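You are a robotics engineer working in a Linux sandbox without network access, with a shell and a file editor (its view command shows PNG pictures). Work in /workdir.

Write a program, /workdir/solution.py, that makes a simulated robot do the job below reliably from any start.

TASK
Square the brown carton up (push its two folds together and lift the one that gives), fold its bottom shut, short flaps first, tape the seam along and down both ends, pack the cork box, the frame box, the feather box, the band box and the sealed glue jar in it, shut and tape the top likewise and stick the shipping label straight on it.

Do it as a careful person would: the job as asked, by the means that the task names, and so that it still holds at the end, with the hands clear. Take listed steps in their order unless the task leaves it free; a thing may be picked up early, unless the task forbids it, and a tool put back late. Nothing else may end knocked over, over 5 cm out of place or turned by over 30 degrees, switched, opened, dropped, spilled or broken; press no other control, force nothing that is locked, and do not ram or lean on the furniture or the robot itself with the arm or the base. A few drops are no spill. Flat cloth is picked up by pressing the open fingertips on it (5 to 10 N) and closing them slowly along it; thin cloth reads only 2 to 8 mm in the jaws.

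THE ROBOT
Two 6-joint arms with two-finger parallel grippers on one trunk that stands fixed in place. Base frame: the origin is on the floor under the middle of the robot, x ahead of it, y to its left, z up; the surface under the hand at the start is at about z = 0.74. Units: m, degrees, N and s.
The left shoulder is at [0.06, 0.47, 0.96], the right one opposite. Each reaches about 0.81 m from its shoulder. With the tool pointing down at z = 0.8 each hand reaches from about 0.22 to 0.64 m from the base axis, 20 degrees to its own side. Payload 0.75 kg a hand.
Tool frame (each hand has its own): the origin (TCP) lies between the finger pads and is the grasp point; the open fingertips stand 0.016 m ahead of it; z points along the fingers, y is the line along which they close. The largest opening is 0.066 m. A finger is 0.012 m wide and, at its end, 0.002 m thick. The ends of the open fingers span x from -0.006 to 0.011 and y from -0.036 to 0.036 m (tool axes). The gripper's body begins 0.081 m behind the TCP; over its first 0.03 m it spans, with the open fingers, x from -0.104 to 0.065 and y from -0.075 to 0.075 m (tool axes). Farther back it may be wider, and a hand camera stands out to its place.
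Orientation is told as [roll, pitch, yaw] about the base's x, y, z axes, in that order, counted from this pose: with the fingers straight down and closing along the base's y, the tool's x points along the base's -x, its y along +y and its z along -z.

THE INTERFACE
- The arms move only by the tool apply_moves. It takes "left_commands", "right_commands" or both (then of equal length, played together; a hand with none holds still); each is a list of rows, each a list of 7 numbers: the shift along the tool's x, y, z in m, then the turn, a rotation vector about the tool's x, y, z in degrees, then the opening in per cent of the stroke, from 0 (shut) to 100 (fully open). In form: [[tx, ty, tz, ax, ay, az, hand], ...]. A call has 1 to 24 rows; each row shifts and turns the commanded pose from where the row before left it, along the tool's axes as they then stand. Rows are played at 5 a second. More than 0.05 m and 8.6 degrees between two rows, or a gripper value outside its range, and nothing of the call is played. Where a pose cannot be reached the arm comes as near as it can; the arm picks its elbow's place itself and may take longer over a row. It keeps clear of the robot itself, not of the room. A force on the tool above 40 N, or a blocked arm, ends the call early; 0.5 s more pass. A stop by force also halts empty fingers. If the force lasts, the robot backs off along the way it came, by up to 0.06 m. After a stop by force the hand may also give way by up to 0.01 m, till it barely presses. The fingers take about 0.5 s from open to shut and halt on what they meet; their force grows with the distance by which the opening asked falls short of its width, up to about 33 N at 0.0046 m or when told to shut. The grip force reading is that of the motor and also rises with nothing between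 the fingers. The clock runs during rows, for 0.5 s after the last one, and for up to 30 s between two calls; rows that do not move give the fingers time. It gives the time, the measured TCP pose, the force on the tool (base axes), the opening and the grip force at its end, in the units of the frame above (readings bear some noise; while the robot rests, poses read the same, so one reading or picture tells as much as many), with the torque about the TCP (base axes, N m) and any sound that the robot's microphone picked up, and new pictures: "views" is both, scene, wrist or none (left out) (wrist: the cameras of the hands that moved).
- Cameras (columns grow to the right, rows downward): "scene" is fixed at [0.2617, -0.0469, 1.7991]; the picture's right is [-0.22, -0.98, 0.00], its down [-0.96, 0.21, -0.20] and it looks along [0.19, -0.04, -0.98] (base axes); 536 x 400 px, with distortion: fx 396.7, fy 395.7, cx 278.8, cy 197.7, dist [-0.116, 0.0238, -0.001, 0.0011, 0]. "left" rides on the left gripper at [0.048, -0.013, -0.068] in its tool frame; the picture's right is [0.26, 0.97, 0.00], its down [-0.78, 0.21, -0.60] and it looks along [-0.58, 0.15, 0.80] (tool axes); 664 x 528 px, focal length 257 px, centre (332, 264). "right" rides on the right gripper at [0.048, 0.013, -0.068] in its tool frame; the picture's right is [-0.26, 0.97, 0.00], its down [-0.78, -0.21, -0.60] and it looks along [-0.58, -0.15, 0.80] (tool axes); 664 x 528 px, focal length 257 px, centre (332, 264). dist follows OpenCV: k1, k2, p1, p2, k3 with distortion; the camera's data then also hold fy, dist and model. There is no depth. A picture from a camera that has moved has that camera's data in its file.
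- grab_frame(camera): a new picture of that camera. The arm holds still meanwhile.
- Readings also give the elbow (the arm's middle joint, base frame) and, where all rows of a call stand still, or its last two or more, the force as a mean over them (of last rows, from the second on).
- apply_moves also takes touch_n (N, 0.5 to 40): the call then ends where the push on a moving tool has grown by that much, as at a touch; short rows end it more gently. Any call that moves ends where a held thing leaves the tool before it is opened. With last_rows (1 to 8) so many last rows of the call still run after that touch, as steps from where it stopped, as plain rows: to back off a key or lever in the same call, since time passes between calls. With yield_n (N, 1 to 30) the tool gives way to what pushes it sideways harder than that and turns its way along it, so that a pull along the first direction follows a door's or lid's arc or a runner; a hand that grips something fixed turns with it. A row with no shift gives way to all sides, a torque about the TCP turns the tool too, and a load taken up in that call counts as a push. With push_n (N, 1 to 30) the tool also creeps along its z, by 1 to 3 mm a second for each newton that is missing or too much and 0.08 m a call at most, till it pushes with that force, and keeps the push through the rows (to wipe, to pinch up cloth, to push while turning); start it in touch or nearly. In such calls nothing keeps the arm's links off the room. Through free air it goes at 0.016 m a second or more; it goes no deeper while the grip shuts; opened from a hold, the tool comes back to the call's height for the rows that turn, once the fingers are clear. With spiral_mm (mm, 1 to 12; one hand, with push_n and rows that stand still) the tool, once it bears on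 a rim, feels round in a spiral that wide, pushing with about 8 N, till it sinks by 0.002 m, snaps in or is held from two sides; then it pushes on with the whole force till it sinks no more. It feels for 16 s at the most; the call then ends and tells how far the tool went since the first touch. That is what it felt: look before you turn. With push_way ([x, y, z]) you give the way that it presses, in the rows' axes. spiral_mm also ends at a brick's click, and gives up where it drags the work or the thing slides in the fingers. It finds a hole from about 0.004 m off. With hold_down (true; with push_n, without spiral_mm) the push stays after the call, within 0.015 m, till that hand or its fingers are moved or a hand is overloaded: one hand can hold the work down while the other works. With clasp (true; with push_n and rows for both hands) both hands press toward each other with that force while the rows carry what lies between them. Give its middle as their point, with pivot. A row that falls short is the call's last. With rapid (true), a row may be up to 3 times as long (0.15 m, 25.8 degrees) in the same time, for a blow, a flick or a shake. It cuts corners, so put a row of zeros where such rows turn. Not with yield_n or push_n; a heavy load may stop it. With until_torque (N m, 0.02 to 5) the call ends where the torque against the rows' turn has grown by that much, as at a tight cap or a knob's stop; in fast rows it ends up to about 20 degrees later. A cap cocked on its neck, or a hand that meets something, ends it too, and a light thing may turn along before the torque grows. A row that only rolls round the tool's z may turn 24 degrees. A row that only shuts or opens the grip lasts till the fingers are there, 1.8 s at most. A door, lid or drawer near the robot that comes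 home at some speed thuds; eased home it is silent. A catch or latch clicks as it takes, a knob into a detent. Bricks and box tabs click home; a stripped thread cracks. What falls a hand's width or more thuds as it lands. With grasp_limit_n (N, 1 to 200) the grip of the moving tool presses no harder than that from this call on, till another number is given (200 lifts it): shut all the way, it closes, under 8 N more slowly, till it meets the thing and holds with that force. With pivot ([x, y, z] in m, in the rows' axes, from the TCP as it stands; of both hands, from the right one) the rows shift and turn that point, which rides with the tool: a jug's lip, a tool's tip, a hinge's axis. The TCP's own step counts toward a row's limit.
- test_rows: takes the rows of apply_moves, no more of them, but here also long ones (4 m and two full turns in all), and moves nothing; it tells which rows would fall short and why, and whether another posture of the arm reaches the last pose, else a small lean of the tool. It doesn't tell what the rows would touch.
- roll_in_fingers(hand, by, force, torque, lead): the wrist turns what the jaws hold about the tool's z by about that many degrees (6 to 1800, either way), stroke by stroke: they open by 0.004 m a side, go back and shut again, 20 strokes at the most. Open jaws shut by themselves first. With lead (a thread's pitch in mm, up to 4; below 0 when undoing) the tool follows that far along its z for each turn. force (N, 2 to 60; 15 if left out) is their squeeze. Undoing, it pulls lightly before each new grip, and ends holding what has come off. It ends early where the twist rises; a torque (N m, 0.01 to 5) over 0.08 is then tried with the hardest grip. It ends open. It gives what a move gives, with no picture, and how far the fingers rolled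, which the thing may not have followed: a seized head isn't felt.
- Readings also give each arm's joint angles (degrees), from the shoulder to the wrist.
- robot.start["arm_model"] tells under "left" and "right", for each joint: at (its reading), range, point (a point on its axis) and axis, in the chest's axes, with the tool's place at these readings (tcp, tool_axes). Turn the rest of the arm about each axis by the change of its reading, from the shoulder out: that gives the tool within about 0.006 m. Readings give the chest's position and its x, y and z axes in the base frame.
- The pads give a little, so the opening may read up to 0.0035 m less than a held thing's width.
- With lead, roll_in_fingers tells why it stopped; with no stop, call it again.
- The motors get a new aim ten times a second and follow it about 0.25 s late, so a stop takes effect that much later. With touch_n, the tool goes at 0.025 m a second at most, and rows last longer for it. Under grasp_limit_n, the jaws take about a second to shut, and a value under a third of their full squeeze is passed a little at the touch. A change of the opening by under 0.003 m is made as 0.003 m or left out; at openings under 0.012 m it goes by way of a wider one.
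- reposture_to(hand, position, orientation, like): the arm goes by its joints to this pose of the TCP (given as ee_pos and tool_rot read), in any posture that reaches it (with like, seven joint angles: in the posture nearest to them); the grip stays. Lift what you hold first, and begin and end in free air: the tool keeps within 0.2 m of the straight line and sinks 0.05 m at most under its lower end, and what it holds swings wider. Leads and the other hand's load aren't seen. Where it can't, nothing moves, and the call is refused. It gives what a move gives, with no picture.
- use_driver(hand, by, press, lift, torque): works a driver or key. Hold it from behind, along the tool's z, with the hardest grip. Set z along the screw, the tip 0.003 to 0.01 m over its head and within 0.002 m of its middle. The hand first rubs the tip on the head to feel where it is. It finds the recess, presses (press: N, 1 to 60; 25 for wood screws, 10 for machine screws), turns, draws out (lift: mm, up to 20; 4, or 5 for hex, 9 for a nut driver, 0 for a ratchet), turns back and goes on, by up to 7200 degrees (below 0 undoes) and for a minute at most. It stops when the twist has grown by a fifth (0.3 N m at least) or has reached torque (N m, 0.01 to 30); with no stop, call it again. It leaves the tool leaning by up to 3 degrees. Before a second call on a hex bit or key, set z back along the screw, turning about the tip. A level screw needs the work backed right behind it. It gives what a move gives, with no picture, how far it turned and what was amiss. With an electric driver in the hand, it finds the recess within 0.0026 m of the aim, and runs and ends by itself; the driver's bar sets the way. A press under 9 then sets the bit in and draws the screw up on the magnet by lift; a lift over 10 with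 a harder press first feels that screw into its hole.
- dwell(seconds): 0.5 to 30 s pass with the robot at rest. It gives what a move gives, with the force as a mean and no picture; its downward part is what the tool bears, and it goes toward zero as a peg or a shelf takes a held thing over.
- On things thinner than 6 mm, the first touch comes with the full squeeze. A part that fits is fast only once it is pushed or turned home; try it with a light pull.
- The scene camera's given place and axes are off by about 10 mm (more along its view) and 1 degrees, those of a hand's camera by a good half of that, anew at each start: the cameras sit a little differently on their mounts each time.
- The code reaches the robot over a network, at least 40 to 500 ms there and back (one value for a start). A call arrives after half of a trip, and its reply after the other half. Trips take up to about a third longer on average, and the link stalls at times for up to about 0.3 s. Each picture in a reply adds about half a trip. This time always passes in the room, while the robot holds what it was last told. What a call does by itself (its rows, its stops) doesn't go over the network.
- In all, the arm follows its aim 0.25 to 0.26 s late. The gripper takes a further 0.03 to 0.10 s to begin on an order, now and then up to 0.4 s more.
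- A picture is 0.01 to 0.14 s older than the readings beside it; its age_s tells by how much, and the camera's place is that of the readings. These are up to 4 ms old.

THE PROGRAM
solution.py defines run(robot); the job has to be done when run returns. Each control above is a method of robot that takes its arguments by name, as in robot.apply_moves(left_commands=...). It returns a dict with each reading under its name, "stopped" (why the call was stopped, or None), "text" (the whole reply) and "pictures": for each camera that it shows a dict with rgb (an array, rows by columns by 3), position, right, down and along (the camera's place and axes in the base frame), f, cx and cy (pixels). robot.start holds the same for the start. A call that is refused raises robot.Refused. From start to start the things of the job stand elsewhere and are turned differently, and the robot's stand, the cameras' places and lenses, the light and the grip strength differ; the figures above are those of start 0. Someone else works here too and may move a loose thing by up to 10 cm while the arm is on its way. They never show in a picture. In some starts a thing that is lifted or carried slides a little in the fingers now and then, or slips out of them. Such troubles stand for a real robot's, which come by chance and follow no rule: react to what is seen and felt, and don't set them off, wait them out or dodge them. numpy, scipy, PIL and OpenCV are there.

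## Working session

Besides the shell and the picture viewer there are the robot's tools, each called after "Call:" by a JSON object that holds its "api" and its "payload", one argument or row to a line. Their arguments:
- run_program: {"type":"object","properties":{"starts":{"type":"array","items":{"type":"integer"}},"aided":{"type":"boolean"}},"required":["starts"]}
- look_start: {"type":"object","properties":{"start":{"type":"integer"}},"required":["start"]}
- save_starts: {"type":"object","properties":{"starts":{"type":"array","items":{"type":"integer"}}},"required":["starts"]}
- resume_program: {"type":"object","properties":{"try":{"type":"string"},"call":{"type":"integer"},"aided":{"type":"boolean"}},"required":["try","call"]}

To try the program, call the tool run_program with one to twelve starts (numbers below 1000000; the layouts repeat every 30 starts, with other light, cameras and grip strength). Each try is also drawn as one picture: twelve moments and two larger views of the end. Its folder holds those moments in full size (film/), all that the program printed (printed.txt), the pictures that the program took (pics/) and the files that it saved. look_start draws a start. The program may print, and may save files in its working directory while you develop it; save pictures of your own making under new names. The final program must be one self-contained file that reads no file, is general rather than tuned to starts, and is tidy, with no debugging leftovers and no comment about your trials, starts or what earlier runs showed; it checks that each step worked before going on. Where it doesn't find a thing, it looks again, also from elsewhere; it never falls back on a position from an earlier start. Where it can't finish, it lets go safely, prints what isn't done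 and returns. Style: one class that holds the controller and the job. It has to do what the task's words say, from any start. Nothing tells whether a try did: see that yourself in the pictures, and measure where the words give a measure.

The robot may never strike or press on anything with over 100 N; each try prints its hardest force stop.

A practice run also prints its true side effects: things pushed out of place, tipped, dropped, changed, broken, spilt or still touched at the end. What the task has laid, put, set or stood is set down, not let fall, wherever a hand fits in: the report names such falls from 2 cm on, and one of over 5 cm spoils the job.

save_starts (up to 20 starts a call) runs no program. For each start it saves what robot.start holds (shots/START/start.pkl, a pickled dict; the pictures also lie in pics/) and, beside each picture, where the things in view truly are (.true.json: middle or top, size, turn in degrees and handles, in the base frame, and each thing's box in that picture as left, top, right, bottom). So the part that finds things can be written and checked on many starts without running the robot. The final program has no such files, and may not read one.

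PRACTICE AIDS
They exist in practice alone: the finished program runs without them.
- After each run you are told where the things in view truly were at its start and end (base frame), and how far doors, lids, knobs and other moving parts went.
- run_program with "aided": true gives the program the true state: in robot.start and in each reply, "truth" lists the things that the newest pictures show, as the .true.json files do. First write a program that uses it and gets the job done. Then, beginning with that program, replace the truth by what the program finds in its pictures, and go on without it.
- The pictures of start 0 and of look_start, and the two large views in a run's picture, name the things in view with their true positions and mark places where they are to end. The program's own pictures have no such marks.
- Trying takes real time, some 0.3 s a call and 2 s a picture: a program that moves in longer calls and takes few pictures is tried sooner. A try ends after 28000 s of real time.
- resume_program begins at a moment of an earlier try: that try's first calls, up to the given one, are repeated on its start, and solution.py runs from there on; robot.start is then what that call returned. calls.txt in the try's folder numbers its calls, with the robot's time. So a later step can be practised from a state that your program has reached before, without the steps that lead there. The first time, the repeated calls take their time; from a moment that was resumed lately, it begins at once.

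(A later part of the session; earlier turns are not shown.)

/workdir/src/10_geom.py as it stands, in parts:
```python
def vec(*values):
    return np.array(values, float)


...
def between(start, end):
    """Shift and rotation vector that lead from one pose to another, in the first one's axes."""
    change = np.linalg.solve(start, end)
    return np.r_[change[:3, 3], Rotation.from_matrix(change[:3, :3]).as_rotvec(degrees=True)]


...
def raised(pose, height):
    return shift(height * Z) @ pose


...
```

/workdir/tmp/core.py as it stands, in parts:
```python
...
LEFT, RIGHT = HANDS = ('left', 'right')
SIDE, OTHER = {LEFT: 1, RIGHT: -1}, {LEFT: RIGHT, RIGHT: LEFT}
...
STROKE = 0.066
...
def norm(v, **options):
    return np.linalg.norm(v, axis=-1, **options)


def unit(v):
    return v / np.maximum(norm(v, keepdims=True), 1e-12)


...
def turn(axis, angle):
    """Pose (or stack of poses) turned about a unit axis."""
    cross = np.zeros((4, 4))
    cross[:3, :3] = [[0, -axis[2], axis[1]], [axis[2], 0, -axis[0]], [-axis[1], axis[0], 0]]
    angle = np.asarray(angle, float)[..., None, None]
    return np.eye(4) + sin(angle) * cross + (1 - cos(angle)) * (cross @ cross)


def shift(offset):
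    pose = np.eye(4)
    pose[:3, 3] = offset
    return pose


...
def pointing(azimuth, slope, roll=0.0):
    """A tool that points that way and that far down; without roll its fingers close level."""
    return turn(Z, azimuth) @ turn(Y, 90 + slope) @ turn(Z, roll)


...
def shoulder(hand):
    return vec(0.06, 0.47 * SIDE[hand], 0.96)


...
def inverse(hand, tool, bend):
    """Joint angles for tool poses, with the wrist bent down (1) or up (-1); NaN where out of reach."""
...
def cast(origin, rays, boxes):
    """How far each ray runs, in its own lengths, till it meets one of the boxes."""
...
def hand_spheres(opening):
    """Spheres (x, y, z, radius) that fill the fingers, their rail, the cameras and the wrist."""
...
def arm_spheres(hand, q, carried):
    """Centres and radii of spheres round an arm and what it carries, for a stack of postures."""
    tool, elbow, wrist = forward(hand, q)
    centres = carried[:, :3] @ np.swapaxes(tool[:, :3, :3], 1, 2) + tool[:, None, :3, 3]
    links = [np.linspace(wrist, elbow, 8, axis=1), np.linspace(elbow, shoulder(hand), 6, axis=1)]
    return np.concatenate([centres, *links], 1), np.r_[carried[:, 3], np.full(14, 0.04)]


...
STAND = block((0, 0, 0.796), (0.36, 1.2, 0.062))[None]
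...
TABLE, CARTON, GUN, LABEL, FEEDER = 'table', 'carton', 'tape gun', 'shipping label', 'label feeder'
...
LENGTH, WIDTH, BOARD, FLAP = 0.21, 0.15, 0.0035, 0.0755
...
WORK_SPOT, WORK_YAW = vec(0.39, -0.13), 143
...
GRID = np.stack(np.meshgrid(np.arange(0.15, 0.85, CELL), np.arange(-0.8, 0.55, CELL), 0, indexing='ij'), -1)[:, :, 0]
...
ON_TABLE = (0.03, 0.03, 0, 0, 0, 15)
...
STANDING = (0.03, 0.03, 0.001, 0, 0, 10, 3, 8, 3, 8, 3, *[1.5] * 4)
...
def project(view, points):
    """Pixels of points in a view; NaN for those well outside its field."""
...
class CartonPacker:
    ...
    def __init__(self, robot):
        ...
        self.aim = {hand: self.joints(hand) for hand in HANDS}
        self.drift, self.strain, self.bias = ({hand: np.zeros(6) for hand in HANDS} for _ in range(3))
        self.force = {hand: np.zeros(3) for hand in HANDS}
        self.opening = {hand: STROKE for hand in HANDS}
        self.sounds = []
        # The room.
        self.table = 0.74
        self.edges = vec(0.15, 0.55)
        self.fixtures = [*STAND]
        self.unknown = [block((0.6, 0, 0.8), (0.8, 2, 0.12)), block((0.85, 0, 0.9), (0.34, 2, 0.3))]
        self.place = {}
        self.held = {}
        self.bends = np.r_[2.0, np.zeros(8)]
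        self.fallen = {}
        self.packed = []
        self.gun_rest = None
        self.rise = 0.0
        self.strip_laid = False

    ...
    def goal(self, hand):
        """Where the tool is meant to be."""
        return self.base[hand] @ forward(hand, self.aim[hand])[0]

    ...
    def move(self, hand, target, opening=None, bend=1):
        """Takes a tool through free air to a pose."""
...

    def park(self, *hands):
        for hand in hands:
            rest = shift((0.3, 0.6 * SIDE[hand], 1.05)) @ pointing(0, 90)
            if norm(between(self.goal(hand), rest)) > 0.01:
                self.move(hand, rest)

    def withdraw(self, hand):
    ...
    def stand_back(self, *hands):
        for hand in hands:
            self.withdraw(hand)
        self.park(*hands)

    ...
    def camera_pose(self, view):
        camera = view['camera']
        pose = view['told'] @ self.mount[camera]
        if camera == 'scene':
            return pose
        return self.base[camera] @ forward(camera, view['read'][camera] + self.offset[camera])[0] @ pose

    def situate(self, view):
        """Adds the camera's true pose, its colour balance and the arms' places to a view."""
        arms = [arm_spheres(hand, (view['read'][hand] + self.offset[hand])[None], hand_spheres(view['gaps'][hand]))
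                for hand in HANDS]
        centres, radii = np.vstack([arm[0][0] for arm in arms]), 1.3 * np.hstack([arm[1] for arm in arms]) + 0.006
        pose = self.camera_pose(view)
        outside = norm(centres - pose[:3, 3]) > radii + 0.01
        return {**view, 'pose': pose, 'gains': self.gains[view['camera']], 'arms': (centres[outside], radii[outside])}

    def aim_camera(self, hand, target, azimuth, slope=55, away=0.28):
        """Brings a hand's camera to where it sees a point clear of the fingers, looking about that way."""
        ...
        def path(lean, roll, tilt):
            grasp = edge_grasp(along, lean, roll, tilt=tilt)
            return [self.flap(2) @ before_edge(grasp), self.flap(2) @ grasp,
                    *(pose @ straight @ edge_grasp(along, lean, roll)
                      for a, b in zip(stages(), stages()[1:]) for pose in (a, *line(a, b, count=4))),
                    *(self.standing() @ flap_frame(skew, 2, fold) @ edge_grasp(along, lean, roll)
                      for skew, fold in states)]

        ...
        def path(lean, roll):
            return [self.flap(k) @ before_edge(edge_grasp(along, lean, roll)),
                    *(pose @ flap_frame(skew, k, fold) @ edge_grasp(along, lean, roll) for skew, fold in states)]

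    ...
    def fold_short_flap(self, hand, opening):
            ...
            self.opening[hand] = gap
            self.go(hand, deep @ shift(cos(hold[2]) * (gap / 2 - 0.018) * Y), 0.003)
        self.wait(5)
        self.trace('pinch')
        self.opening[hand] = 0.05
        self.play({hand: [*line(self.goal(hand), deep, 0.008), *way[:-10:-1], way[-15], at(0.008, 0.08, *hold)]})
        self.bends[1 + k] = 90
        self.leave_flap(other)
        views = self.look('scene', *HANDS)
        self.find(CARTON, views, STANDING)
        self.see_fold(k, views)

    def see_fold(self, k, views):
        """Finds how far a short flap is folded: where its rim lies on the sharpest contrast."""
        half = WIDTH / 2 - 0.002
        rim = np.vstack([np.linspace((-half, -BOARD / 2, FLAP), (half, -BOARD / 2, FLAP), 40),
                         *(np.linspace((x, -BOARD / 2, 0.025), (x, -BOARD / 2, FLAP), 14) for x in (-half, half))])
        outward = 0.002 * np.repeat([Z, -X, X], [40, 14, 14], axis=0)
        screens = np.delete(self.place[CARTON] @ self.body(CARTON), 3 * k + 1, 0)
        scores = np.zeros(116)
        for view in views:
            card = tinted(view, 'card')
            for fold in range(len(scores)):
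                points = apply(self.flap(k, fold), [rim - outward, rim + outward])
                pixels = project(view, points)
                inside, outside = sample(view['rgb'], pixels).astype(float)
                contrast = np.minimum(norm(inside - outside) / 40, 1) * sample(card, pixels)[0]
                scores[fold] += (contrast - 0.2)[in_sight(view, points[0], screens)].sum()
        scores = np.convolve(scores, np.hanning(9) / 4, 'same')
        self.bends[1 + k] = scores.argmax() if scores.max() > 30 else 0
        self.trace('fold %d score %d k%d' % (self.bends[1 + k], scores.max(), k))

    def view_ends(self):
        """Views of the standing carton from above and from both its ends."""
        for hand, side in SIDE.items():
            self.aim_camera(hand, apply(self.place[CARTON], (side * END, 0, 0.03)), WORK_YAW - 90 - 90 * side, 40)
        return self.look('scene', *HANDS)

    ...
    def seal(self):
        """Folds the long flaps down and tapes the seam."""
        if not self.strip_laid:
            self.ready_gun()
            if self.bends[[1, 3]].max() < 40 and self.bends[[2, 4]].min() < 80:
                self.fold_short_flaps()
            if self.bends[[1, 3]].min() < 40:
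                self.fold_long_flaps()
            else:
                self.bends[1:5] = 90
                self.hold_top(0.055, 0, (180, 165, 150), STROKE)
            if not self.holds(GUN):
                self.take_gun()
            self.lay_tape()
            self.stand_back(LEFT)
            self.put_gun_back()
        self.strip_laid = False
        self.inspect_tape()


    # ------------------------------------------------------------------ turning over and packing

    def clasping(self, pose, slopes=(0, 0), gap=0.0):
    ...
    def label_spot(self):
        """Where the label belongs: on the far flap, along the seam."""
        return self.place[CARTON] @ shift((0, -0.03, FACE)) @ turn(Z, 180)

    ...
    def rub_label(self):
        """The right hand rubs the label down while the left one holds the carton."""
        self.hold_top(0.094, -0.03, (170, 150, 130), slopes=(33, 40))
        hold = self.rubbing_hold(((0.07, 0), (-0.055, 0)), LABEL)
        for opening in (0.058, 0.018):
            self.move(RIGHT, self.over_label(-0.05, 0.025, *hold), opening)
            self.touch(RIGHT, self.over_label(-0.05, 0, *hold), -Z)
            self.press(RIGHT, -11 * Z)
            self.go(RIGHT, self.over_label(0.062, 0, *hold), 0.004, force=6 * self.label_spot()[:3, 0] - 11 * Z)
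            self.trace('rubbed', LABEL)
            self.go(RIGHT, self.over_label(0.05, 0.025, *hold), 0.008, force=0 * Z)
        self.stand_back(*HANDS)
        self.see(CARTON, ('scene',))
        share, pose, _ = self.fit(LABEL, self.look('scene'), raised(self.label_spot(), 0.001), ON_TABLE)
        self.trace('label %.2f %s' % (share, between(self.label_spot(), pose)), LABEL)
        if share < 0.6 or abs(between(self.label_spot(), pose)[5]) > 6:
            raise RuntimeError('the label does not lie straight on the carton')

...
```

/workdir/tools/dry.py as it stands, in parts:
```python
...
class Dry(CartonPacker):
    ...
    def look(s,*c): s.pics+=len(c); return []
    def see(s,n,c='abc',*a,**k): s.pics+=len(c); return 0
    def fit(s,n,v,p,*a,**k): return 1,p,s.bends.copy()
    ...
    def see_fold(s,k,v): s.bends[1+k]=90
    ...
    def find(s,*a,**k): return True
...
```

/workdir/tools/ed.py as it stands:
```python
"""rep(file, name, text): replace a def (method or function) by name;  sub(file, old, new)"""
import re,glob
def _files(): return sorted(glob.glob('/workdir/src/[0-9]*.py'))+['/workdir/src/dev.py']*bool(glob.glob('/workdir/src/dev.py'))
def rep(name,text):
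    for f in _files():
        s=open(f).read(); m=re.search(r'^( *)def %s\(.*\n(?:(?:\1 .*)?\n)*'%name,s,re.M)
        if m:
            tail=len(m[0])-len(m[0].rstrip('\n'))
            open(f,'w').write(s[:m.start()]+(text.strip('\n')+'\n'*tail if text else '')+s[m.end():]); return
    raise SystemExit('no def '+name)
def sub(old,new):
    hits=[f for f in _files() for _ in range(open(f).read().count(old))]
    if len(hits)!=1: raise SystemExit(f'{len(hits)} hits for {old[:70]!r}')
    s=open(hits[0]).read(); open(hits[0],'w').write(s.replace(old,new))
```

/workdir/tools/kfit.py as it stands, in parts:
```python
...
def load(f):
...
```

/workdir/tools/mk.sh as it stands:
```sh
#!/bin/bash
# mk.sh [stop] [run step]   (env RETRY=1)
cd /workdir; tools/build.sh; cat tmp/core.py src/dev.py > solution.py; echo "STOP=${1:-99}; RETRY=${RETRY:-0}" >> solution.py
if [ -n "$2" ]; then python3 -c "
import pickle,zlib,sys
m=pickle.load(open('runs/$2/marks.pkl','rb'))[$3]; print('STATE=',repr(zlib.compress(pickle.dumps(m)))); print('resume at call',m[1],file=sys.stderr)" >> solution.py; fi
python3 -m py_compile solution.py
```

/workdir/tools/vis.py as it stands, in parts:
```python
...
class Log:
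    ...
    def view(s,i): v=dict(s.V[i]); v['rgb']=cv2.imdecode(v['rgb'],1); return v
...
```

View /workdir/tmp/a.png

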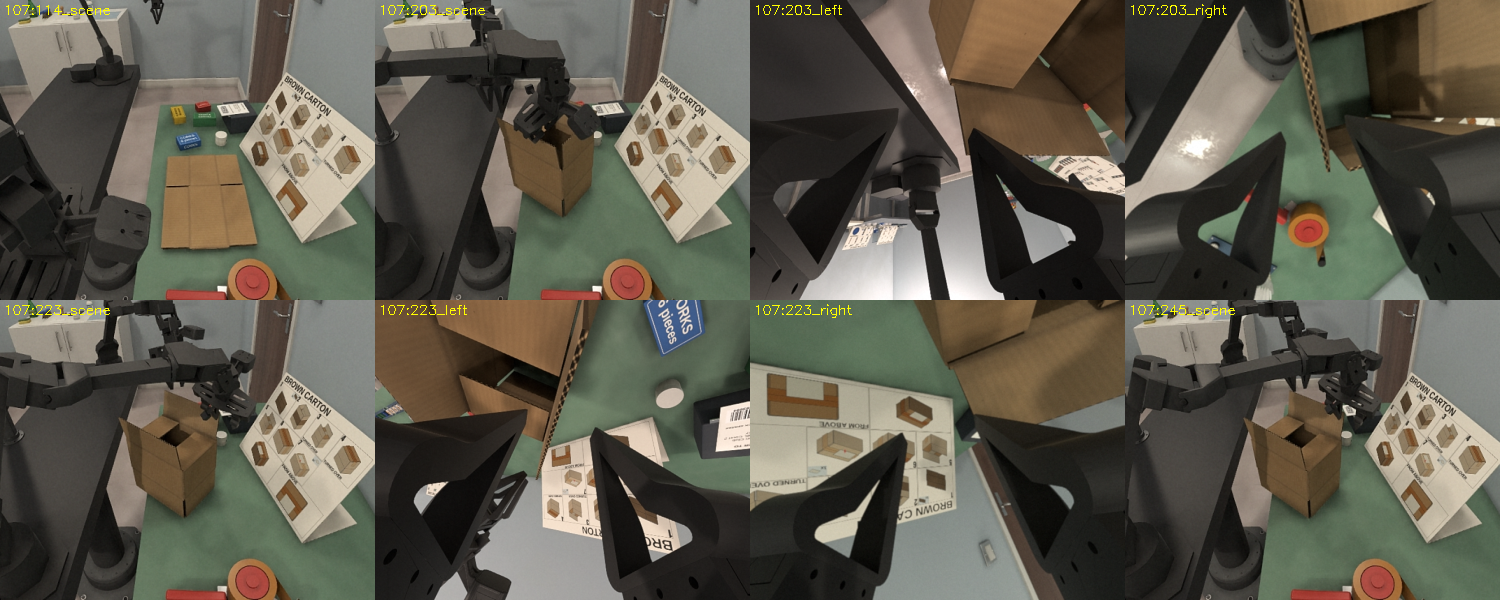

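Call:
{"api": "save_starts", "payload": {
  "starts": [200,201,202,203,204,205,206,207,208,209,210,211,212,213,214,215,216,217,218,219]
}}

```text
shots/200: start.pkl, pics/000_scene.true.json, pics/000_right.true.json, pics/000_left.true.json
shots/201: start.pkl, pics/000_scene.true.json, pics/000_right.true.json, pics/000_left.true.json
shots/202: start.pkl, pics/000_scene.true.json, pics/000_right.true.json, pics/000_left.true.json
shots/203: start.pkl, pics/000_scene.true.json, pics/000_right.true.json, pics/000_left.true.json
shots/204: start.pkl, pics/000_scene.true.json, pics/000_right.true.json, pics/000_left.true.json
shots/205: start.pkl, pics/000_scene.true.json, pics/000_right.true.json, pics/000_left.true.json
shots/206: start.pkl, pics/000_scene.true.json, pics/000_right.true.json, pics/000_left.true.json
shots/207: start.pkl, pics/000_scene.true.json, pics/000_right.true.json, pics/000_left.true.json
shots/208: start.pkl, pics/000_scene.true.json, pics/000_right.true.json, pics/000_left.true.json
shots/209: start.pkl, pics/000_scene.true.json, pics/000_right.true.json, pics/000_left.true.json
shots/210: start.pkl, pics/000_scene.true.json, pics/000_right.true.json, pics/000_left.true.json
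shots/211: start.pkl, pics/000_scene.true.json, pics/000_right.true.json, pics/000_left.true.json
shots/212: start.pkl, pics/000_scene.true.json, pics/000_right.true.json, pics/000_left.true.json
shots/213: start.pkl, pics/000_scene.true.json, pics/000_right.true.json, pics/000_left.true.json
shots/214: start.pkl, pics/000_scene.true.json, pics/000_right.true.json, pics/000_left.true.json
shots/215: start.pkl, pics/000_scene.true.json, pics/000_right.true.json, pics/000_left.true.json
shots/216: start.pkl, pics/000_scene.true.json, pics/000_right.true.json, pics/000_left.true.json
shots/217: start.pkl, pics/000_scene.true.json, pics/000_right.true.json, pics/000_left.true.json
shots/218: start.pkl, pics/000_scene.true.json, pics/000_right.true.json, pics/000_left.true.json
shots/219: start.pkl, pics/000_scene.true.json, pics/000_right.true.json, pics/000_left.true.json
```

Call:
{"api": "save_starts", "payload": {
  "starts": [220,221,222,223,224,225,226,227,228,229,230,231,232,233,234,235,236,237,238,239]
}}

```text
shots/220: start.pkl, pics/000_scene.true.json, pics/000_right.true.json, pics/000_left.true.json
shots/221: start.pkl, pics/000_scene.true.json, pics/000_right.true.json, pics/000_left.true.json
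shots/222: start.pkl, pics/000_scene.true.json, pics/000_right.true.json, pics/000_left.true.json
shots/223: start.pkl, pics/000_scene.true.json, pics/000_right.true.json, pics/000_left.true.json
shots/224: start.pkl, pics/000_scene.true.json, pics/000_right.true.json, pics/000_left.true.json
shots/225: start.pkl, pics/000_scene.true.json, pics/000_right.true.json, pics/000_left.true.json
shots/226: start.pkl, pics/000_scene.true.json, pics/000_right.true.json, pics/000_left.true.json
shots/227: start.pkl, pics/000_scene.true.json, pics/000_right.true.json, pics/000_left.true.json
shots/228: start.pkl, pics/000_scene.true.json, pics/000_right.true.json, pics/000_left.true.json
shots/229: start.pkl, pics/000_scene.true.json, pics/000_right.true.json, pics/000_left.true.json
shots/230: start.pkl, pics/000_scene.true.json, pics/000_right.true.json, pics/000_left.true.json
shots/231: start.pkl, pics/000_scene.true.json, pics/000_right.true.json, pics/000_left.true.json
shots/232: start.pkl, pics/000_scene.true.json, pics/000_right.true.json, pics/000_left.true.json
shots/233: start.pkl, pics/000_scene.true.json, pics/000_right.true.json, pics/000_left.true.json
shots/234: start.pkl, pics/000_scene.true.json, pics/000_right.true.json, pics/000_left.true.json
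shots/235: start.pkl, pics/000_scene.true.json, pics/000_right.true.json, pics/000_left.true.json
shots/236: start.pkl, pics/000_scene.true.json, pics/000_right.true.json, pics/000_left.true.json
shots/237: start.pkl, pics/000_scene.true.json, pics/000_right.true.json, pics/000_left.true.json
shots/238: start.pkl, pics/000_scene.true.json, pics/000_right.true.json, pics/000_left.true.json
shots/239: start.pkl, pics/000_scene.true.json, pics/000_right.true.json, pics/000_left.true.json
```

Call:
{"api": "save_starts", "payload": {
  "starts": [240,241,242,243,244,245,246,247,248,249,250,251,252,253,254,255,256,257,258,259]
}}

```text
shots/240: start.pkl, pics/000_scene.true.json, pics/000_right.true.json, pics/000_left.true.json
shots/241: start.pkl, pics/000_scene.true.json, pics/000_right.true.json, pics/000_left.true.json
shots/242: start.pkl, pics/000_scene.true.json, pics/000_right.true.json, pics/000_left.true.json
shots/243: start.pkl, pics/000_scene.true.json, pics/000_right.true.json, pics/000_left.true.json
shots/244: start.pkl, pics/000_scene.true.json, pics/000_right.true.json, pics/000_left.true.json
shots/245: start.pkl, pics/000_scene.true.json, pics/000_right.true.json, pics/000_left.true.json
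shots/246: start.pkl, pics/000_scene.true.json, pics/000_right.true.json, pics/000_left.true.json
shots/247: start.pkl, pics/000_scene.true.json, pics/000_right.true.json, pics/000_left.true.json
shots/248: start.pkl, pics/000_scene.true.json, pics/000_right.true.json, pics/000_left.true.json
shots/249: start.pkl, pics/000_scene.true.json, pics/000_right.true.json, pics/000_left.true.json
shots/250: start.pkl, pics/000_scene.true.json, pics/000_right.true.json, pics/000_left.true.json
shots/251: start.pkl, pics/000_scene.true.json, pics/000_right.true.json, pics/000_left.true.json
shots/252: start.pkl, pics/000_scene.true.json, pics/000_right.true.json, pics/000_left.true.json
shots/253: start.pkl, pics/000_scene.true.json, pics/000_right.true.json, pics/000_left.true.json
shots/254: start.pkl, pics/000_scene.true.json, pics/000_right.true.json, pics/000_left.true.json
shots/255: start.pkl, pics/000_scene.true.json, pics/000_right.true.json, pics/000_left.true.json
shots/256: start.pkl, pics/000_scene.true.json, pics/000_right.true.json, pics/000_left.true.json
shots/257: start.pkl, pics/000_scene.true.json, pics/000_right.true.json, pics/000_left.true.json
shots/258: start.pkl, pics/000_scene.true.json, pics/000_right.true.json, pics/000_left.true.json
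shots/259: start.pkl, pics/000_scene.true.json, pics/000_right.true.json, pics/000_left.true.json
```

Call:
{"api": "save_starts", "payload": {
  "starts": [260,261,262,263,264,265,266,267,268,269,270,271,272,273,274,275,276,277,278,279]
}}

```text
shots/260: start.pkl, pics/000_scene.true.json, pics/000_right.true.json, pics/000_left.true.json
shots/261: start.pkl, pics/000_scene.true.json, pics/000_right.true.json, pics/000_left.true.json
shots/262: start.pkl, pics/000_scene.true.json, pics/000_right.true.json, pics/000_left.true.json
shots/263: start.pkl, pics/000_scene.true.json, pics/000_right.true.json, pics/000_left.true.json
shots/264: start.pkl, pics/000_scene.true.json, pics/000_right.true.json, pics/000_left.true.json
shots/265: start.pkl, pics/000_scene.true.json, pics/000_right.true.json, pics/000_left.true.json
shots/266: start.pkl, pics/000_scene.true.json, pics/000_right.true.json, pics/000_left.true.json
shots/267: start.pkl, pics/000_scene.true.json, pics/000_right.true.json, pics/000_left.true.json
shots/268: start.pkl, pics/000_scene.true.json, pics/000_right.true.json, pics/000_left.true.json
shots/269: start.pkl, pics/000_scene.true.json, pics/000_right.true.json, pics/000_left.true.json
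shots/270: start.pkl, pics/000_scene.true.json, pics/000_right.true.json, pics/000_left.true.json
shots/271: start.pkl, pics/000_scene.true.json, pics/000_right.true.json, pics/000_left.true.json
shots/272: start.pkl, pics/000_scene.true.json, pics/000_right.true.json, pics/000_left.true.json
shots/273: start.pkl, pics/000_scene.true.json, pics/000_right.true.json, pics/000_left.true.json
shots/274: start.pkl, pics/000_scene.true.json, pics/000_right.true.json, pics/000_left.true.json
shots/275: start.pkl, pics/000_scene.true.json, pics/000_right.true.json, pics/000_left.true.json
shots/276: start.pkl, pics/000_scene.true.json, pics/000_right.true.json, pics/000_left.true.json
shots/277: start.pkl, pics/000_scene.true.json, pics/000_right.true.json, pics/000_left.true.json
shots/278: start.pkl, pics/000_scene.true.json, pics/000_right.true.json, pics/000_left.true.json
shots/279: start.pkl, pics/000_scene.true.json, pics/000_right.true.json, pics/000_left.true.json
```

```bash
cd /workdir && cat > tools/cams.py <<'E'
import json,glob,os,re,cv2
import numpy as np
seen={}
for f in glob.glob('/workdir/shots/*/pics/*scene.json')+glob.glob('/workdir/runs/11*/pics/00*scene.json'):
    st=int(re.findall(r'(\d+)/pics',f)[0]); seen[st]=json.load(open(f)),f
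if __name__=='__main__':
  ims=[]
  for st in sorted(seen):
    j,f=seen[st]; p=j['position']
    if j['along'][2]>-0.89:
        print(st,np.round(p,2),np.round(j['along'],2),round(j['f']),end=' | ')
        if st>=200:
            im=cv2.resize(cv2.imread(f[:-4]+'png'),(300,224),interpolation=cv2.INTER_AREA); cv2.putText(im,str(st),(3,14),0,.5,(0,255,255),1); ims.append(im)
  print(len(seen))
  C=5; ims+=[0*ims[0]]*(-len(ims)%C)
  cv2.imwrite('/workdir/tmp/a.png',np.vstack([np.hstack(ims[i:i+C]) for i in range(0,len(ims),C)]))
E
python3 tools/cams.py; cat src/30_image.py
```

```text
1 [0.12 0.42 1.95] [ 0.23 -0.44 -0.87] 478 | 21 [0.04 0.73 1.73] [ 0.3  -0.51 -0.8 ] 361 | 38 [-0.23  0.51  1.66] [ 0.65 -0.35 -0.68] 359 | 45 [0.35 0.47 1.88] [ 0.1  -0.47 -0.88] 494 | 47 [ 0.24 -0.62  1.49] [ 0.29  0.63 -0.72] 399 | 72 [-0.14 -1.13  2.06] [ 0.36  0.55 -0.75] 494 | 100 [-0.17  0.91  2.  ] [ 0.41 -0.5  -0.76] 494 | 106 [ 0.07 -0.96  1.66] [ 0.34  0.68 -0.65] 494 | 107 [ 0.44 -0.75  1.37] [ 0.01  0.78 -0.62] 380 | 213 [ 0.15 -0.73  1.48] [ 0.41  0.63 -0.66] 408 | 218 [ 0.26 -0.67  1.61] [ 0.19  0.5  -0.84] 430 | 219 [ 0.44 -0.87  1.38] [ 0.09  0.81 -0.58] 431 | 224 [0.13 0.74 1.35] [ 0.36 -0.71 -0.61] 428 | 238 [-0.08  0.29  1.68] [ 0.47 -0.35 -0.81] 422 | 248 [ 0.03 -1.35  1.95] [ 0.26  0.71 -0.66] 494 | 266 [ 0.21 -0.84  1.83] [ 0.21  0.56 -0.8 ] 494 | 272 [-0.08  0.83  2.04] [ 0.32 -0.52 -0.79] 459 | 147

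def project(view, points):
    """Pixels of points in a view; NaN for those well outside its field."""
    local = (points - view['pose'][:3, 3]) @ view['pose'][:3, :3]
    flat = local[..., :2] / np.where(local[..., 2:] > 0.01, local[..., 2:], np.nan)
    x, y = flat[..., 0], flat[..., 1]
    k1, k2, p1, p2, k3 = view['lens']
    r = np.where(x * x + y * y < 4, x * x + y * y, np.nan)
    gain = 1 + r * (k1 + r * (k2 + r * k3))
    bent = np.stack([x * gain + 2 * p1 * x * y + p2 * (r + 2 * x * x),
                     y * gain + 2 * p2 * x * y + p1 * (r + 2 * y * y)], -1)
    return bent * view['matrix'].diagonal()[:2] + view['matrix'][:2, 2]


def unproject(view, pixels):
    """Points at unit depth, in the camera's axes, for pixels."""
    flat = cv2.undistortPoints(np.asarray(pixels, float).reshape(-1, 1, 2), view['matrix'], view['lens'])[:, 0]
    return np.c_[flat, np.ones(len(flat))]


def sample(image, pixels):
    """An image's values at a 2-D array of pixels."""
    return cv2.remap(image, np.nan_to_num(pixels).astype(np.float32), None, cv2.INTER_LINEAR,
                     borderMode=cv2.BORDER_REPLICATE)


def hsv(view):
    """A view's hues (with red at 0, not at 360), saturations and values."""
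    balanced = cv2.GaussianBlur((view['rgb'] * view['gains']).astype(np.float32), (0, 0), 0.6)
    image = cv2.cvtColor(balanced, cv2.COLOR_RGB2HSV)
    image[..., 0] = (image[..., 0] + 60) % 360 - 60
    return image


def tinted(view, colour):
    """How surely each pixel has a colour, from 0 to 1."""
    if colour not in view:
        image, (low, high) = hsv(view), np.array(COLOURS[colour], np.float32).T
        inside = np.minimum(image - low, high - image) / np.float32([4, 0.04, 0.04])
        view[colour] = np.uint8(255 * np.clip(inside.min(-1) + 0.5, 0, 1))
    return view[colour] / np.float32(255)


def in_sight(view, points, screens):
    """Which points lie in the picture with neither an arm nor one of the boxes `screens` before them."""
    pixels, eye = project(view, points), view['pose'][:3, 3]
    seen = ((pixels > 3) & (pixels < np.subtract(view['rgb'].shape[1::-1], 4))).all(-1)
    centres, radii = view['arms']
    rays = points[seen] - eye
    along = unit(rays) @ (centres - eye).T
    hidden = (along > 0) & (along < norm(rays)[:, None]) & (norm(centres - eye) ** 2 - along ** 2 < radii ** 2)
    seen[seen] = ~hidden.any(1) & (cast(eye, rays, screens) > 1 - 0.003 / norm(rays))
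    return seen


def outline(view, boxes, samples, screens):
    """Those edge points that lie on the boxes' visible outline: indices, pixels and outward normals."""
    index, places, along = samples
    points, eye = on_boxes(boxes, index, places), view['pose'][:3, 3]
    chosen = np.flatnonzero(in_sight(view, points, screens))
    points, ways = points[chosen], unit(boxes[index[chosen], :3, along[chosen]])
    across = unit(np.cross(points - eye, ways)) * 0.0002
    free, free_behind = (np.isinf(cast(eye, points + sign * across - eye, boxes)) for sign in (1, -1))
    pixels = project(view, points)
    normals = unit((project(view, points + 0.0002 * ways) - pixels)[:, ::-1] * (1, -1))
    outward = np.sign(((project(view, points + across) - pixels) * normals).sum(1)) * np.where(free, 1, -1)
    keep = free != free_behind
    return chosen[keep], pixels[keep], (normals * outward[:, None])[keep]


def nearest_edges(view, colour, pixels, normals, reach):
    """How far along each normal the patch of a colour ends, in pixels, and how clear that end is."""
    steps = np.arange(-reach - 3, reach + 3.1, 0.5)
    track = pixels[:, None] + steps[:, None] * normals[:, None]
    rgb = sample(view['rgb'], track).astype(np.float32)
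    member = cv2.blur(sample(tinted(view, colour), track), (3, 1))
    slope = norm(rgb[:, 2:] - rgb[:, :-2])
    contrast = np.minimum(norm(rgb[:, 9:-3] - rgb[:, 3:-9]) / 15, 1)
    clarity = member[:, 3:-9] * (1 - 0.7 * member[:, 9:-3]) * contrast
    best = np.argmax(clarity * np.exp(-0.7 * (steps[6:-6] / reach) ** 2), 1)
    rows, window = np.arange(len(best)), best[:, None] + 6 + np.arange(-4, 5)
    weights = slope[rows[:, None], window - 1] ** 4 + 1e-6
    return (weights * steps[window]).sum(1) / weights.sum(1), clarity[rows, best]


def top_view(views, colour, height, screens):
    """How surely each cell of GRID has a colour at a height, over the views that see it."""
    points = GRID + height * Z
    seen = [np.reshape([in_sight(view, strip, screens) for strip in points.reshape(10, -1, 3)], GRID.shape[:2])
            for view in views]
    votes = [sample(tinted(view, colour), project(view, points)) for view in views]
    return (np.sum(np.multiply(seen, votes), 0) + 0.0045) / (np.sum(seen, 0) + 0.01)


def footprint(parts, colour, pose, radius=64):
    """The cells in which a thing shows a colour from above, round the origin in the middle."""
    image = np.zeros((2 * radius + 1,) * 2, np.float32)
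    boxes = [(apply(box, CORNERS), key == colour) for key in parts for box in pose @ parts[key]]
    for corners, shown in sorted(boxes, key=lambda box: box[0][:, 2].max() + 0.0004 * box[1]):
        cv2.fillConvexPoly(image, cv2.convexHull(np.int32(corners[:, 1::-1] / CELL + radius + 0.5)), int(shown))
    return image


def feature_tracks(views):
    """Features seen in three or more views: the view, the track and the ray of each sighting."""
    spots, looks, links = [], [], []
    for view in views:
        detector = cv2.SIFT_create(1500, contrastThreshold=0.02, enable_precise_upscale=True)
        keys, look = detector.detectAndCompute(cv2.cvtColor(view['rgb'], cv2.COLOR_RGB2GRAY), None)
        spots.append(unproject(view, [key.pt for key in keys]))
        looks.append(np.sqrt(look / look.sum(1, keepdims=True)))
    first = np.cumsum([0] + [len(s) for s in spots])
    for i, j in itertools.combinations(range(len(views)), 2):
        likeness = looks[i] @ looks[j].T
        match, rows = likeness.argmax(1), np.arange(len(likeness))
        best = likeness[rows, match]
        mutual = best >= likeness.max(0)[match]
        likeness[rows, match] = 0
        pairs = rows[mutual & (1 - best < 0.56 * (1 - likeness.max(1))) & (norm(spots[i] - spots[j][match]) > 0.01)]
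        if len(pairs) >= 15:
            _, fits = cv2.findEssentialMat(spots[i][pairs, :2], spots[j][match[pairs], :2], np.eye(3),
                                           cv2.RANSAC, 0.999, 0.004)
            if fits is not None and fits.sum() >= 15:
                pairs = pairs[fits[:, 0] > 0]
                links.append([first[i] + pairs, first[j] + match[pairs]])
    if len(links) < len(views):
        raise RuntimeError('the cameras see too little to check their places')
    ends = np.hstack(links)
    track = connected_components(sparse.coo_matrix((np.ones(ends.shape[1]), ends), (first[-1],) * 2))[1]
    seen_in = np.repeat(np.arange(len(views)), np.diff(first))
    counts = sparse.coo_matrix((np.ones(len(track)), (track, seen_in))).toarray()
    keep = ((counts.sum(1) >= 3) & (counts.max(1) == 1))[track]
    return seen_in[keep], np.unique(track[keep], return_inverse=True)[1], unit(np.vstack(spots))[keep]


def triangulate(cameras, track, rays, weights):
    """The tracks' points, and for each sighting its miss (rad) and its distance."""
    gather = sparse.csr_matrix((weights, (track, np.arange(len(track)))))
    eyes, ways = cameras[:, :3, 3], np.einsum('nij,nj->ni', cameras[:, :3, :3], rays)
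    across = np.eye(3) - 0.99999 * ways[:, :, None] * ways[:, None]
    pull = gather @ np.einsum('nij,nj->ni', across, eyes + ways)
    points = np.linalg.solve((gather @ across.reshape(-1, 9)).reshape(-1, 3, 3), pull[..., None])[..., 0]
    return points, unit(points[track] - eyes) - ways, norm(points[track] - eyes)
```

View /workdir/tmp/a.png

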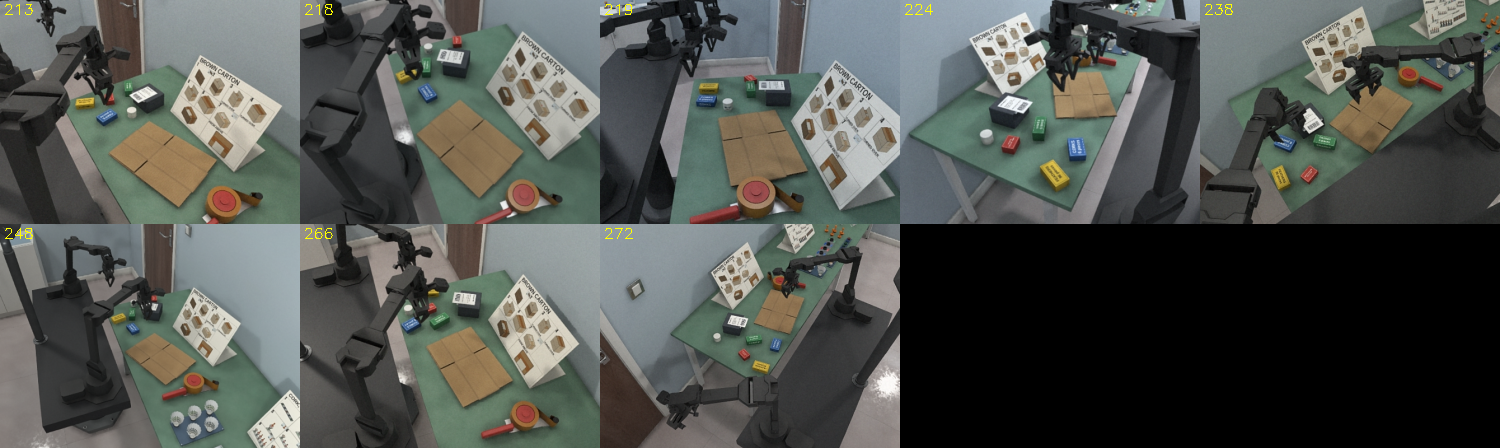

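```bash
cd /workdir && cat > tmp/t1.py <<'E'
import sys; sys.path.insert(0,'/workdir/tools')
from vis import *
from cams import seen
P=[]
for f in glob.glob('/workdir/shots/*/start.pkl'):
    s=pickle.load(open(f,'rb')); P.append([s['left_ee_pos'],s['right_ee_pos']])
P=np.array(P); print(P.min(0),P.max(0)); print(P[P[:,0,1]>.55,0].round(2).tolist(),P[P[:,1,1]<-.55,1].round(2).tolist())
pts=np.array(list(itertools.product(np.arange(.28,.63,.04),np.arange(-.6,.36,.04),(.77,.9))))
w=np.where(norm(pts[:,:2]-WORK_SPOT)<.16,5,pts[:,2]<.8); w=w/w.sum()
for st in sorted(seen):
    eye=np.array(seen[st][0]['position']); out=[]
    for hand in HANDS:
        r=[]
        for a in (0,30,60,90):
            rest=shift(shoulder(hand))@turn(Z,SIDE[hand]*a)@shift(-shoulder(hand))@shift((0.3, 0.6 * SIDE[hand], 1.05)) @ pointing(0, 90)
            q=inverse(hand,rest,1); (c,),rad=arm_spheres(hand,q[None],hand_spheres(STROKE)); rad=1.3*rad+.006
            al=unit(pts-eye)@(c-eye).T
            r.append(int(100*w@((norm(c-eye)**2-al**2<rad**2).any(1))))
        out.append(r)
    if max(out[0][0],out[1][0])>5: print(st,eye.round(2),out)
print(q)
E
python3 tmp/t1.py 2>&1 | tail -40 | cut -c1-700
```

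```text
[[ 0.261  0.004  0.964]
 [ 0.271 -0.395  0.971]] [[ 0.436  0.73   1.081]
 [ 0.467 -0.05   1.081]]
[[0.35, 0.69, 0.99], [0.37, 0.66, 0.98], [0.37, 0.66, 0.99], [0.35, 0.69, 0.98], [0.33, 0.71, 1.05], [0.37, 0.66, 0.96], [0.31, 0.73, 1.02], [0.37, 0.67, 1.04], [0.34, 0.71, 1.04], [0.35, 0.68, 1.01], [0.34, 0.7, 1.05], [0.34, 0.71, 1.05]] []
47 [ 0.24 -0.62  1.49] [[0, 0, 0, 0], [9, 0, 0, 0]]
72 [-0.14 -1.13  2.06] [[0, 0, 0, 0], [47, 22, 4, 1]]
106 [ 0.07 -0.96  1.66] [[0, 0, 0, 0], [75, 27, 0, 0]]
107 [ 0.44 -0.75  1.37] [[0, 0, 0, 0], [18, 0, 0, 0]]
213 [ 0.15 -0.73  1.48] [[0, 0, 0, 0], [80, 7, 0, 0]]
218 [ 0.26 -0.67  1.61] [[0, 0, 0, 0], [7, 0, 0, 0]]
219 [ 0.44 -0.87  1.38] [[0, 0, 0, 0], [40, 0, 0, 0]]
224 [0.13 0.74 1.35] [[95, 100, 0, 0], [0, 0, 0, 0]]
248 [ 0.03 -1.35  1.95] [[0, 0, 0, 0], [68, 25, 0, 0]]
266 [ 0.21 -0.84  1.83] [[0, 0, 0, 0], [8, 0, 0, 0]]
[-118.443  -16.232  109.095    0.      87.137  -28.443]
```

```bash
cd /workdir && grep -n -A3 "def shoulder" src/10_geom.py; cat > tmp/e.py <<'E'
import sys; sys.path.insert(0,'/workdir/tools')
from ed import *
rep('in_sight','''
def shaded(eye, points, centres, radii):
    """Which points are hidden from an eye by the arm that spheres fill."""
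    radii, away = 1.3 * radii + 0.006, norm(centres - eye)
    along = unit(points - eye) @ (centres - eye).T
    before = (away > radii + 0.01) & (along > 0) & (along < norm(points - eye)[:, None])
    return (before & (away ** 2 - along ** 2 < radii ** 2)).any(1)


def parking_pose(hand, eye):
    """Where an idle tool waits: swung so far outward that its arm does not hide the table from an eye."""
    points, options = GRID[25:100:8, 40:230:8].reshape(-1, 3) + 0.82 * Z, []
    for swing in (0, 30, 60):
        pose = shift(shoulder(hand)) @ turn(Z, SIDE[hand] * swing) @ shift((0.24, 0.13 * SIDE[hand], 0.09))
        (centres,), radii = arm_spheres(hand, inverse(hand, pose @ pointing(0, 90), 1)[None], hand_spheres(STROKE))
        options.append((shaded(eye, points, centres, radii).mean() + swing / 400, pose @ pointing(0, 90)))
    return min(options, key=first)[1]


def in_sight(view, points, screens):
    """Which points lie in the picture with neither an arm nor one of the boxes `screens` before them."""
    pixels, eye = project(view, points), view['pose'][:3, 3]
    seen = ((pixels > 3) & (pixels < np.subtract(view['rgb'].shape[1::-1], 4))).all(-1)
    rays = points[seen] - eye
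    seen[seen] = ~shaded(eye, points[seen], *view['arms']) & (cast(eye, rays, screens) > 1 - 0.003 / norm(rays))
    return seen
''')
rep('situate','''
    def situate(self, view):
        """Adds the camera's true pose, its colour balance and the arms' places to a view."""
        arms = [arm_spheres(hand, (view['read'][hand] + self.offset[hand])[None], hand_spheres(view['gaps'][hand]))
                for hand in HANDS]
        spheres = np.vstack([arm[0][0] for arm in arms]), np.hstack([arm[1] for arm in arms])
        return {**view, 'pose': self.camera_pose(view), 'gains': self.gains[view['camera']], 'arms': spheres}
''')
rep('park','''
    def park(self, *hands):
        for hand in hands:
            if norm(between(self.goal(hand), self.parking[hand])) > 0.01:
                self.move(hand, self.parking[hand])
''')
sub("""        self.fixtures = [*STAND]
""","""        self.fixtures = [*STAND]
        self.parking = {hand: parking_pose(hand, vec(*robot.start['pictures']['scene']['position'])) for hand in HANDS}
""")
sub("""        views = self.look('scene', *HANDS)
        self.find(CARTON, views, STANDING)
        self.see_fold(k, views)
""","""        self.see_fold(k, self.look('scene', *HANDS))
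        if self.bends[1 + k] < 85:
            self.see_fold(k, self.view_ends())
""")
sub("""        half = WIDTH / 2 - 0.002
""","""        self.find(CARTON, views, STANDING)
        half = WIDTH / 2 - 0.002
""")
sub("""        self.stand_back(*HANDS)
        self.see(CARTON, ('scene',))
        share, pose, _ = self.fit(LABEL, self.look('scene'), raised(self.label_spot(), 0.001), ON_TABLE)
""","""        self.stand_back(LEFT)
        self.aim_camera(RIGHT, self.label_spot()[:3, 3], WORK_YAW - 90, 70)
        views = self.look(RIGHT)
        self.park(RIGHT)
        views += self.look('scene')
        self.find(CARTON, views)
        share, pose, _ = self.fit(LABEL, views, raised(self.label_spot(), 0.001), ON_TABLE)
""")
E
python3 tmp/e.py; RETRY=1 tools/mk.sh; cat > tmp/t1.py <<'E'
import sys; sys.path.insert(0,'/workdir/tools')
from vis import *
from cams import seen
for st in sorted(seen):
    eye=np.array(seen[st][0]['position']); r=[parking_pose(h,eye)[:3,3] for h in HANDS]
    if min(r[0][0],r[1][0])<.29 or st==0: print(st,eye.round(2),r)
E
python3 tmp/t1.py; cat tools/dry.py | head -5
```

```text
108:def shoulder(hand):
109-    return vec(0.06, 0.47 * SIDE[hand], 0.96)
110-
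111-
0 [ 0.26 -0.05  1.8 ] [array([0.3 , 0.6 , 1.05]), array([ 0.3 , -0.6 ,  1.05])]
47 [ 0.24 -0.62  1.49] [array([0.3 , 0.6 , 1.05]), array([ 0.203, -0.703,  1.05 ])]
72 [-0.14 -1.13  2.06] [array([0.3 , 0.6 , 1.05]), array([ 0.067, -0.743,  1.05 ])]
100 [-0.17  0.91  2.  ] [array([0.203, 0.703, 1.05 ]), array([ 0.3 , -0.6 ,  1.05])]
106 [ 0.07 -0.96  1.66] [array([0.3 , 0.6 , 1.05]), array([ 0.067, -0.743,  1.05 ])]
107 [ 0.44 -0.75  1.37] [array([0.3 , 0.6 , 1.05]), array([ 0.203, -0.703,  1.05 ])]
213 [ 0.15 -0.73  1.48] [array([0.3 , 0.6 , 1.05]), array([ 0.067, -0.743,  1.05 ])]
218 [ 0.26 -0.67  1.61] [array([0.3 , 0.6 , 1.05]), array([ 0.203, -0.703,  1.05 ])]
219 [ 0.44 -0.87  1.38] [array([0.3 , 0.6 , 1.05]), array([ 0.203, -0.703,  1.05 ])]
224 [0.13 0.74 1.35] [array([0.067, 0.743, 1.05 ]), array([ 0.3 , -0.6 ,  1.05])]
248 [ 0.03 -1.35  1.95] [array([0.3 , 0.6 , 1.05]), array([ 0.067, -0.743,  1.05 ])]
266 [ 0.21 -0.84  1.83] [array([0.3 , 0.6 , 1.05]), array([ 0.203, -0.703,  1.05 ])]
"""dry.py first_step last_step [layouts]: kinematic dry run with perfect perception"""
import os; os.environ['OMP_NUM_THREADS']=os.environ['OPENBLAS_NUM_THREADS']='1'
import sys,pickle,traceback,time,copy; sys.path.insert(0,'/workdir/tmp')
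import core
from core import *
```

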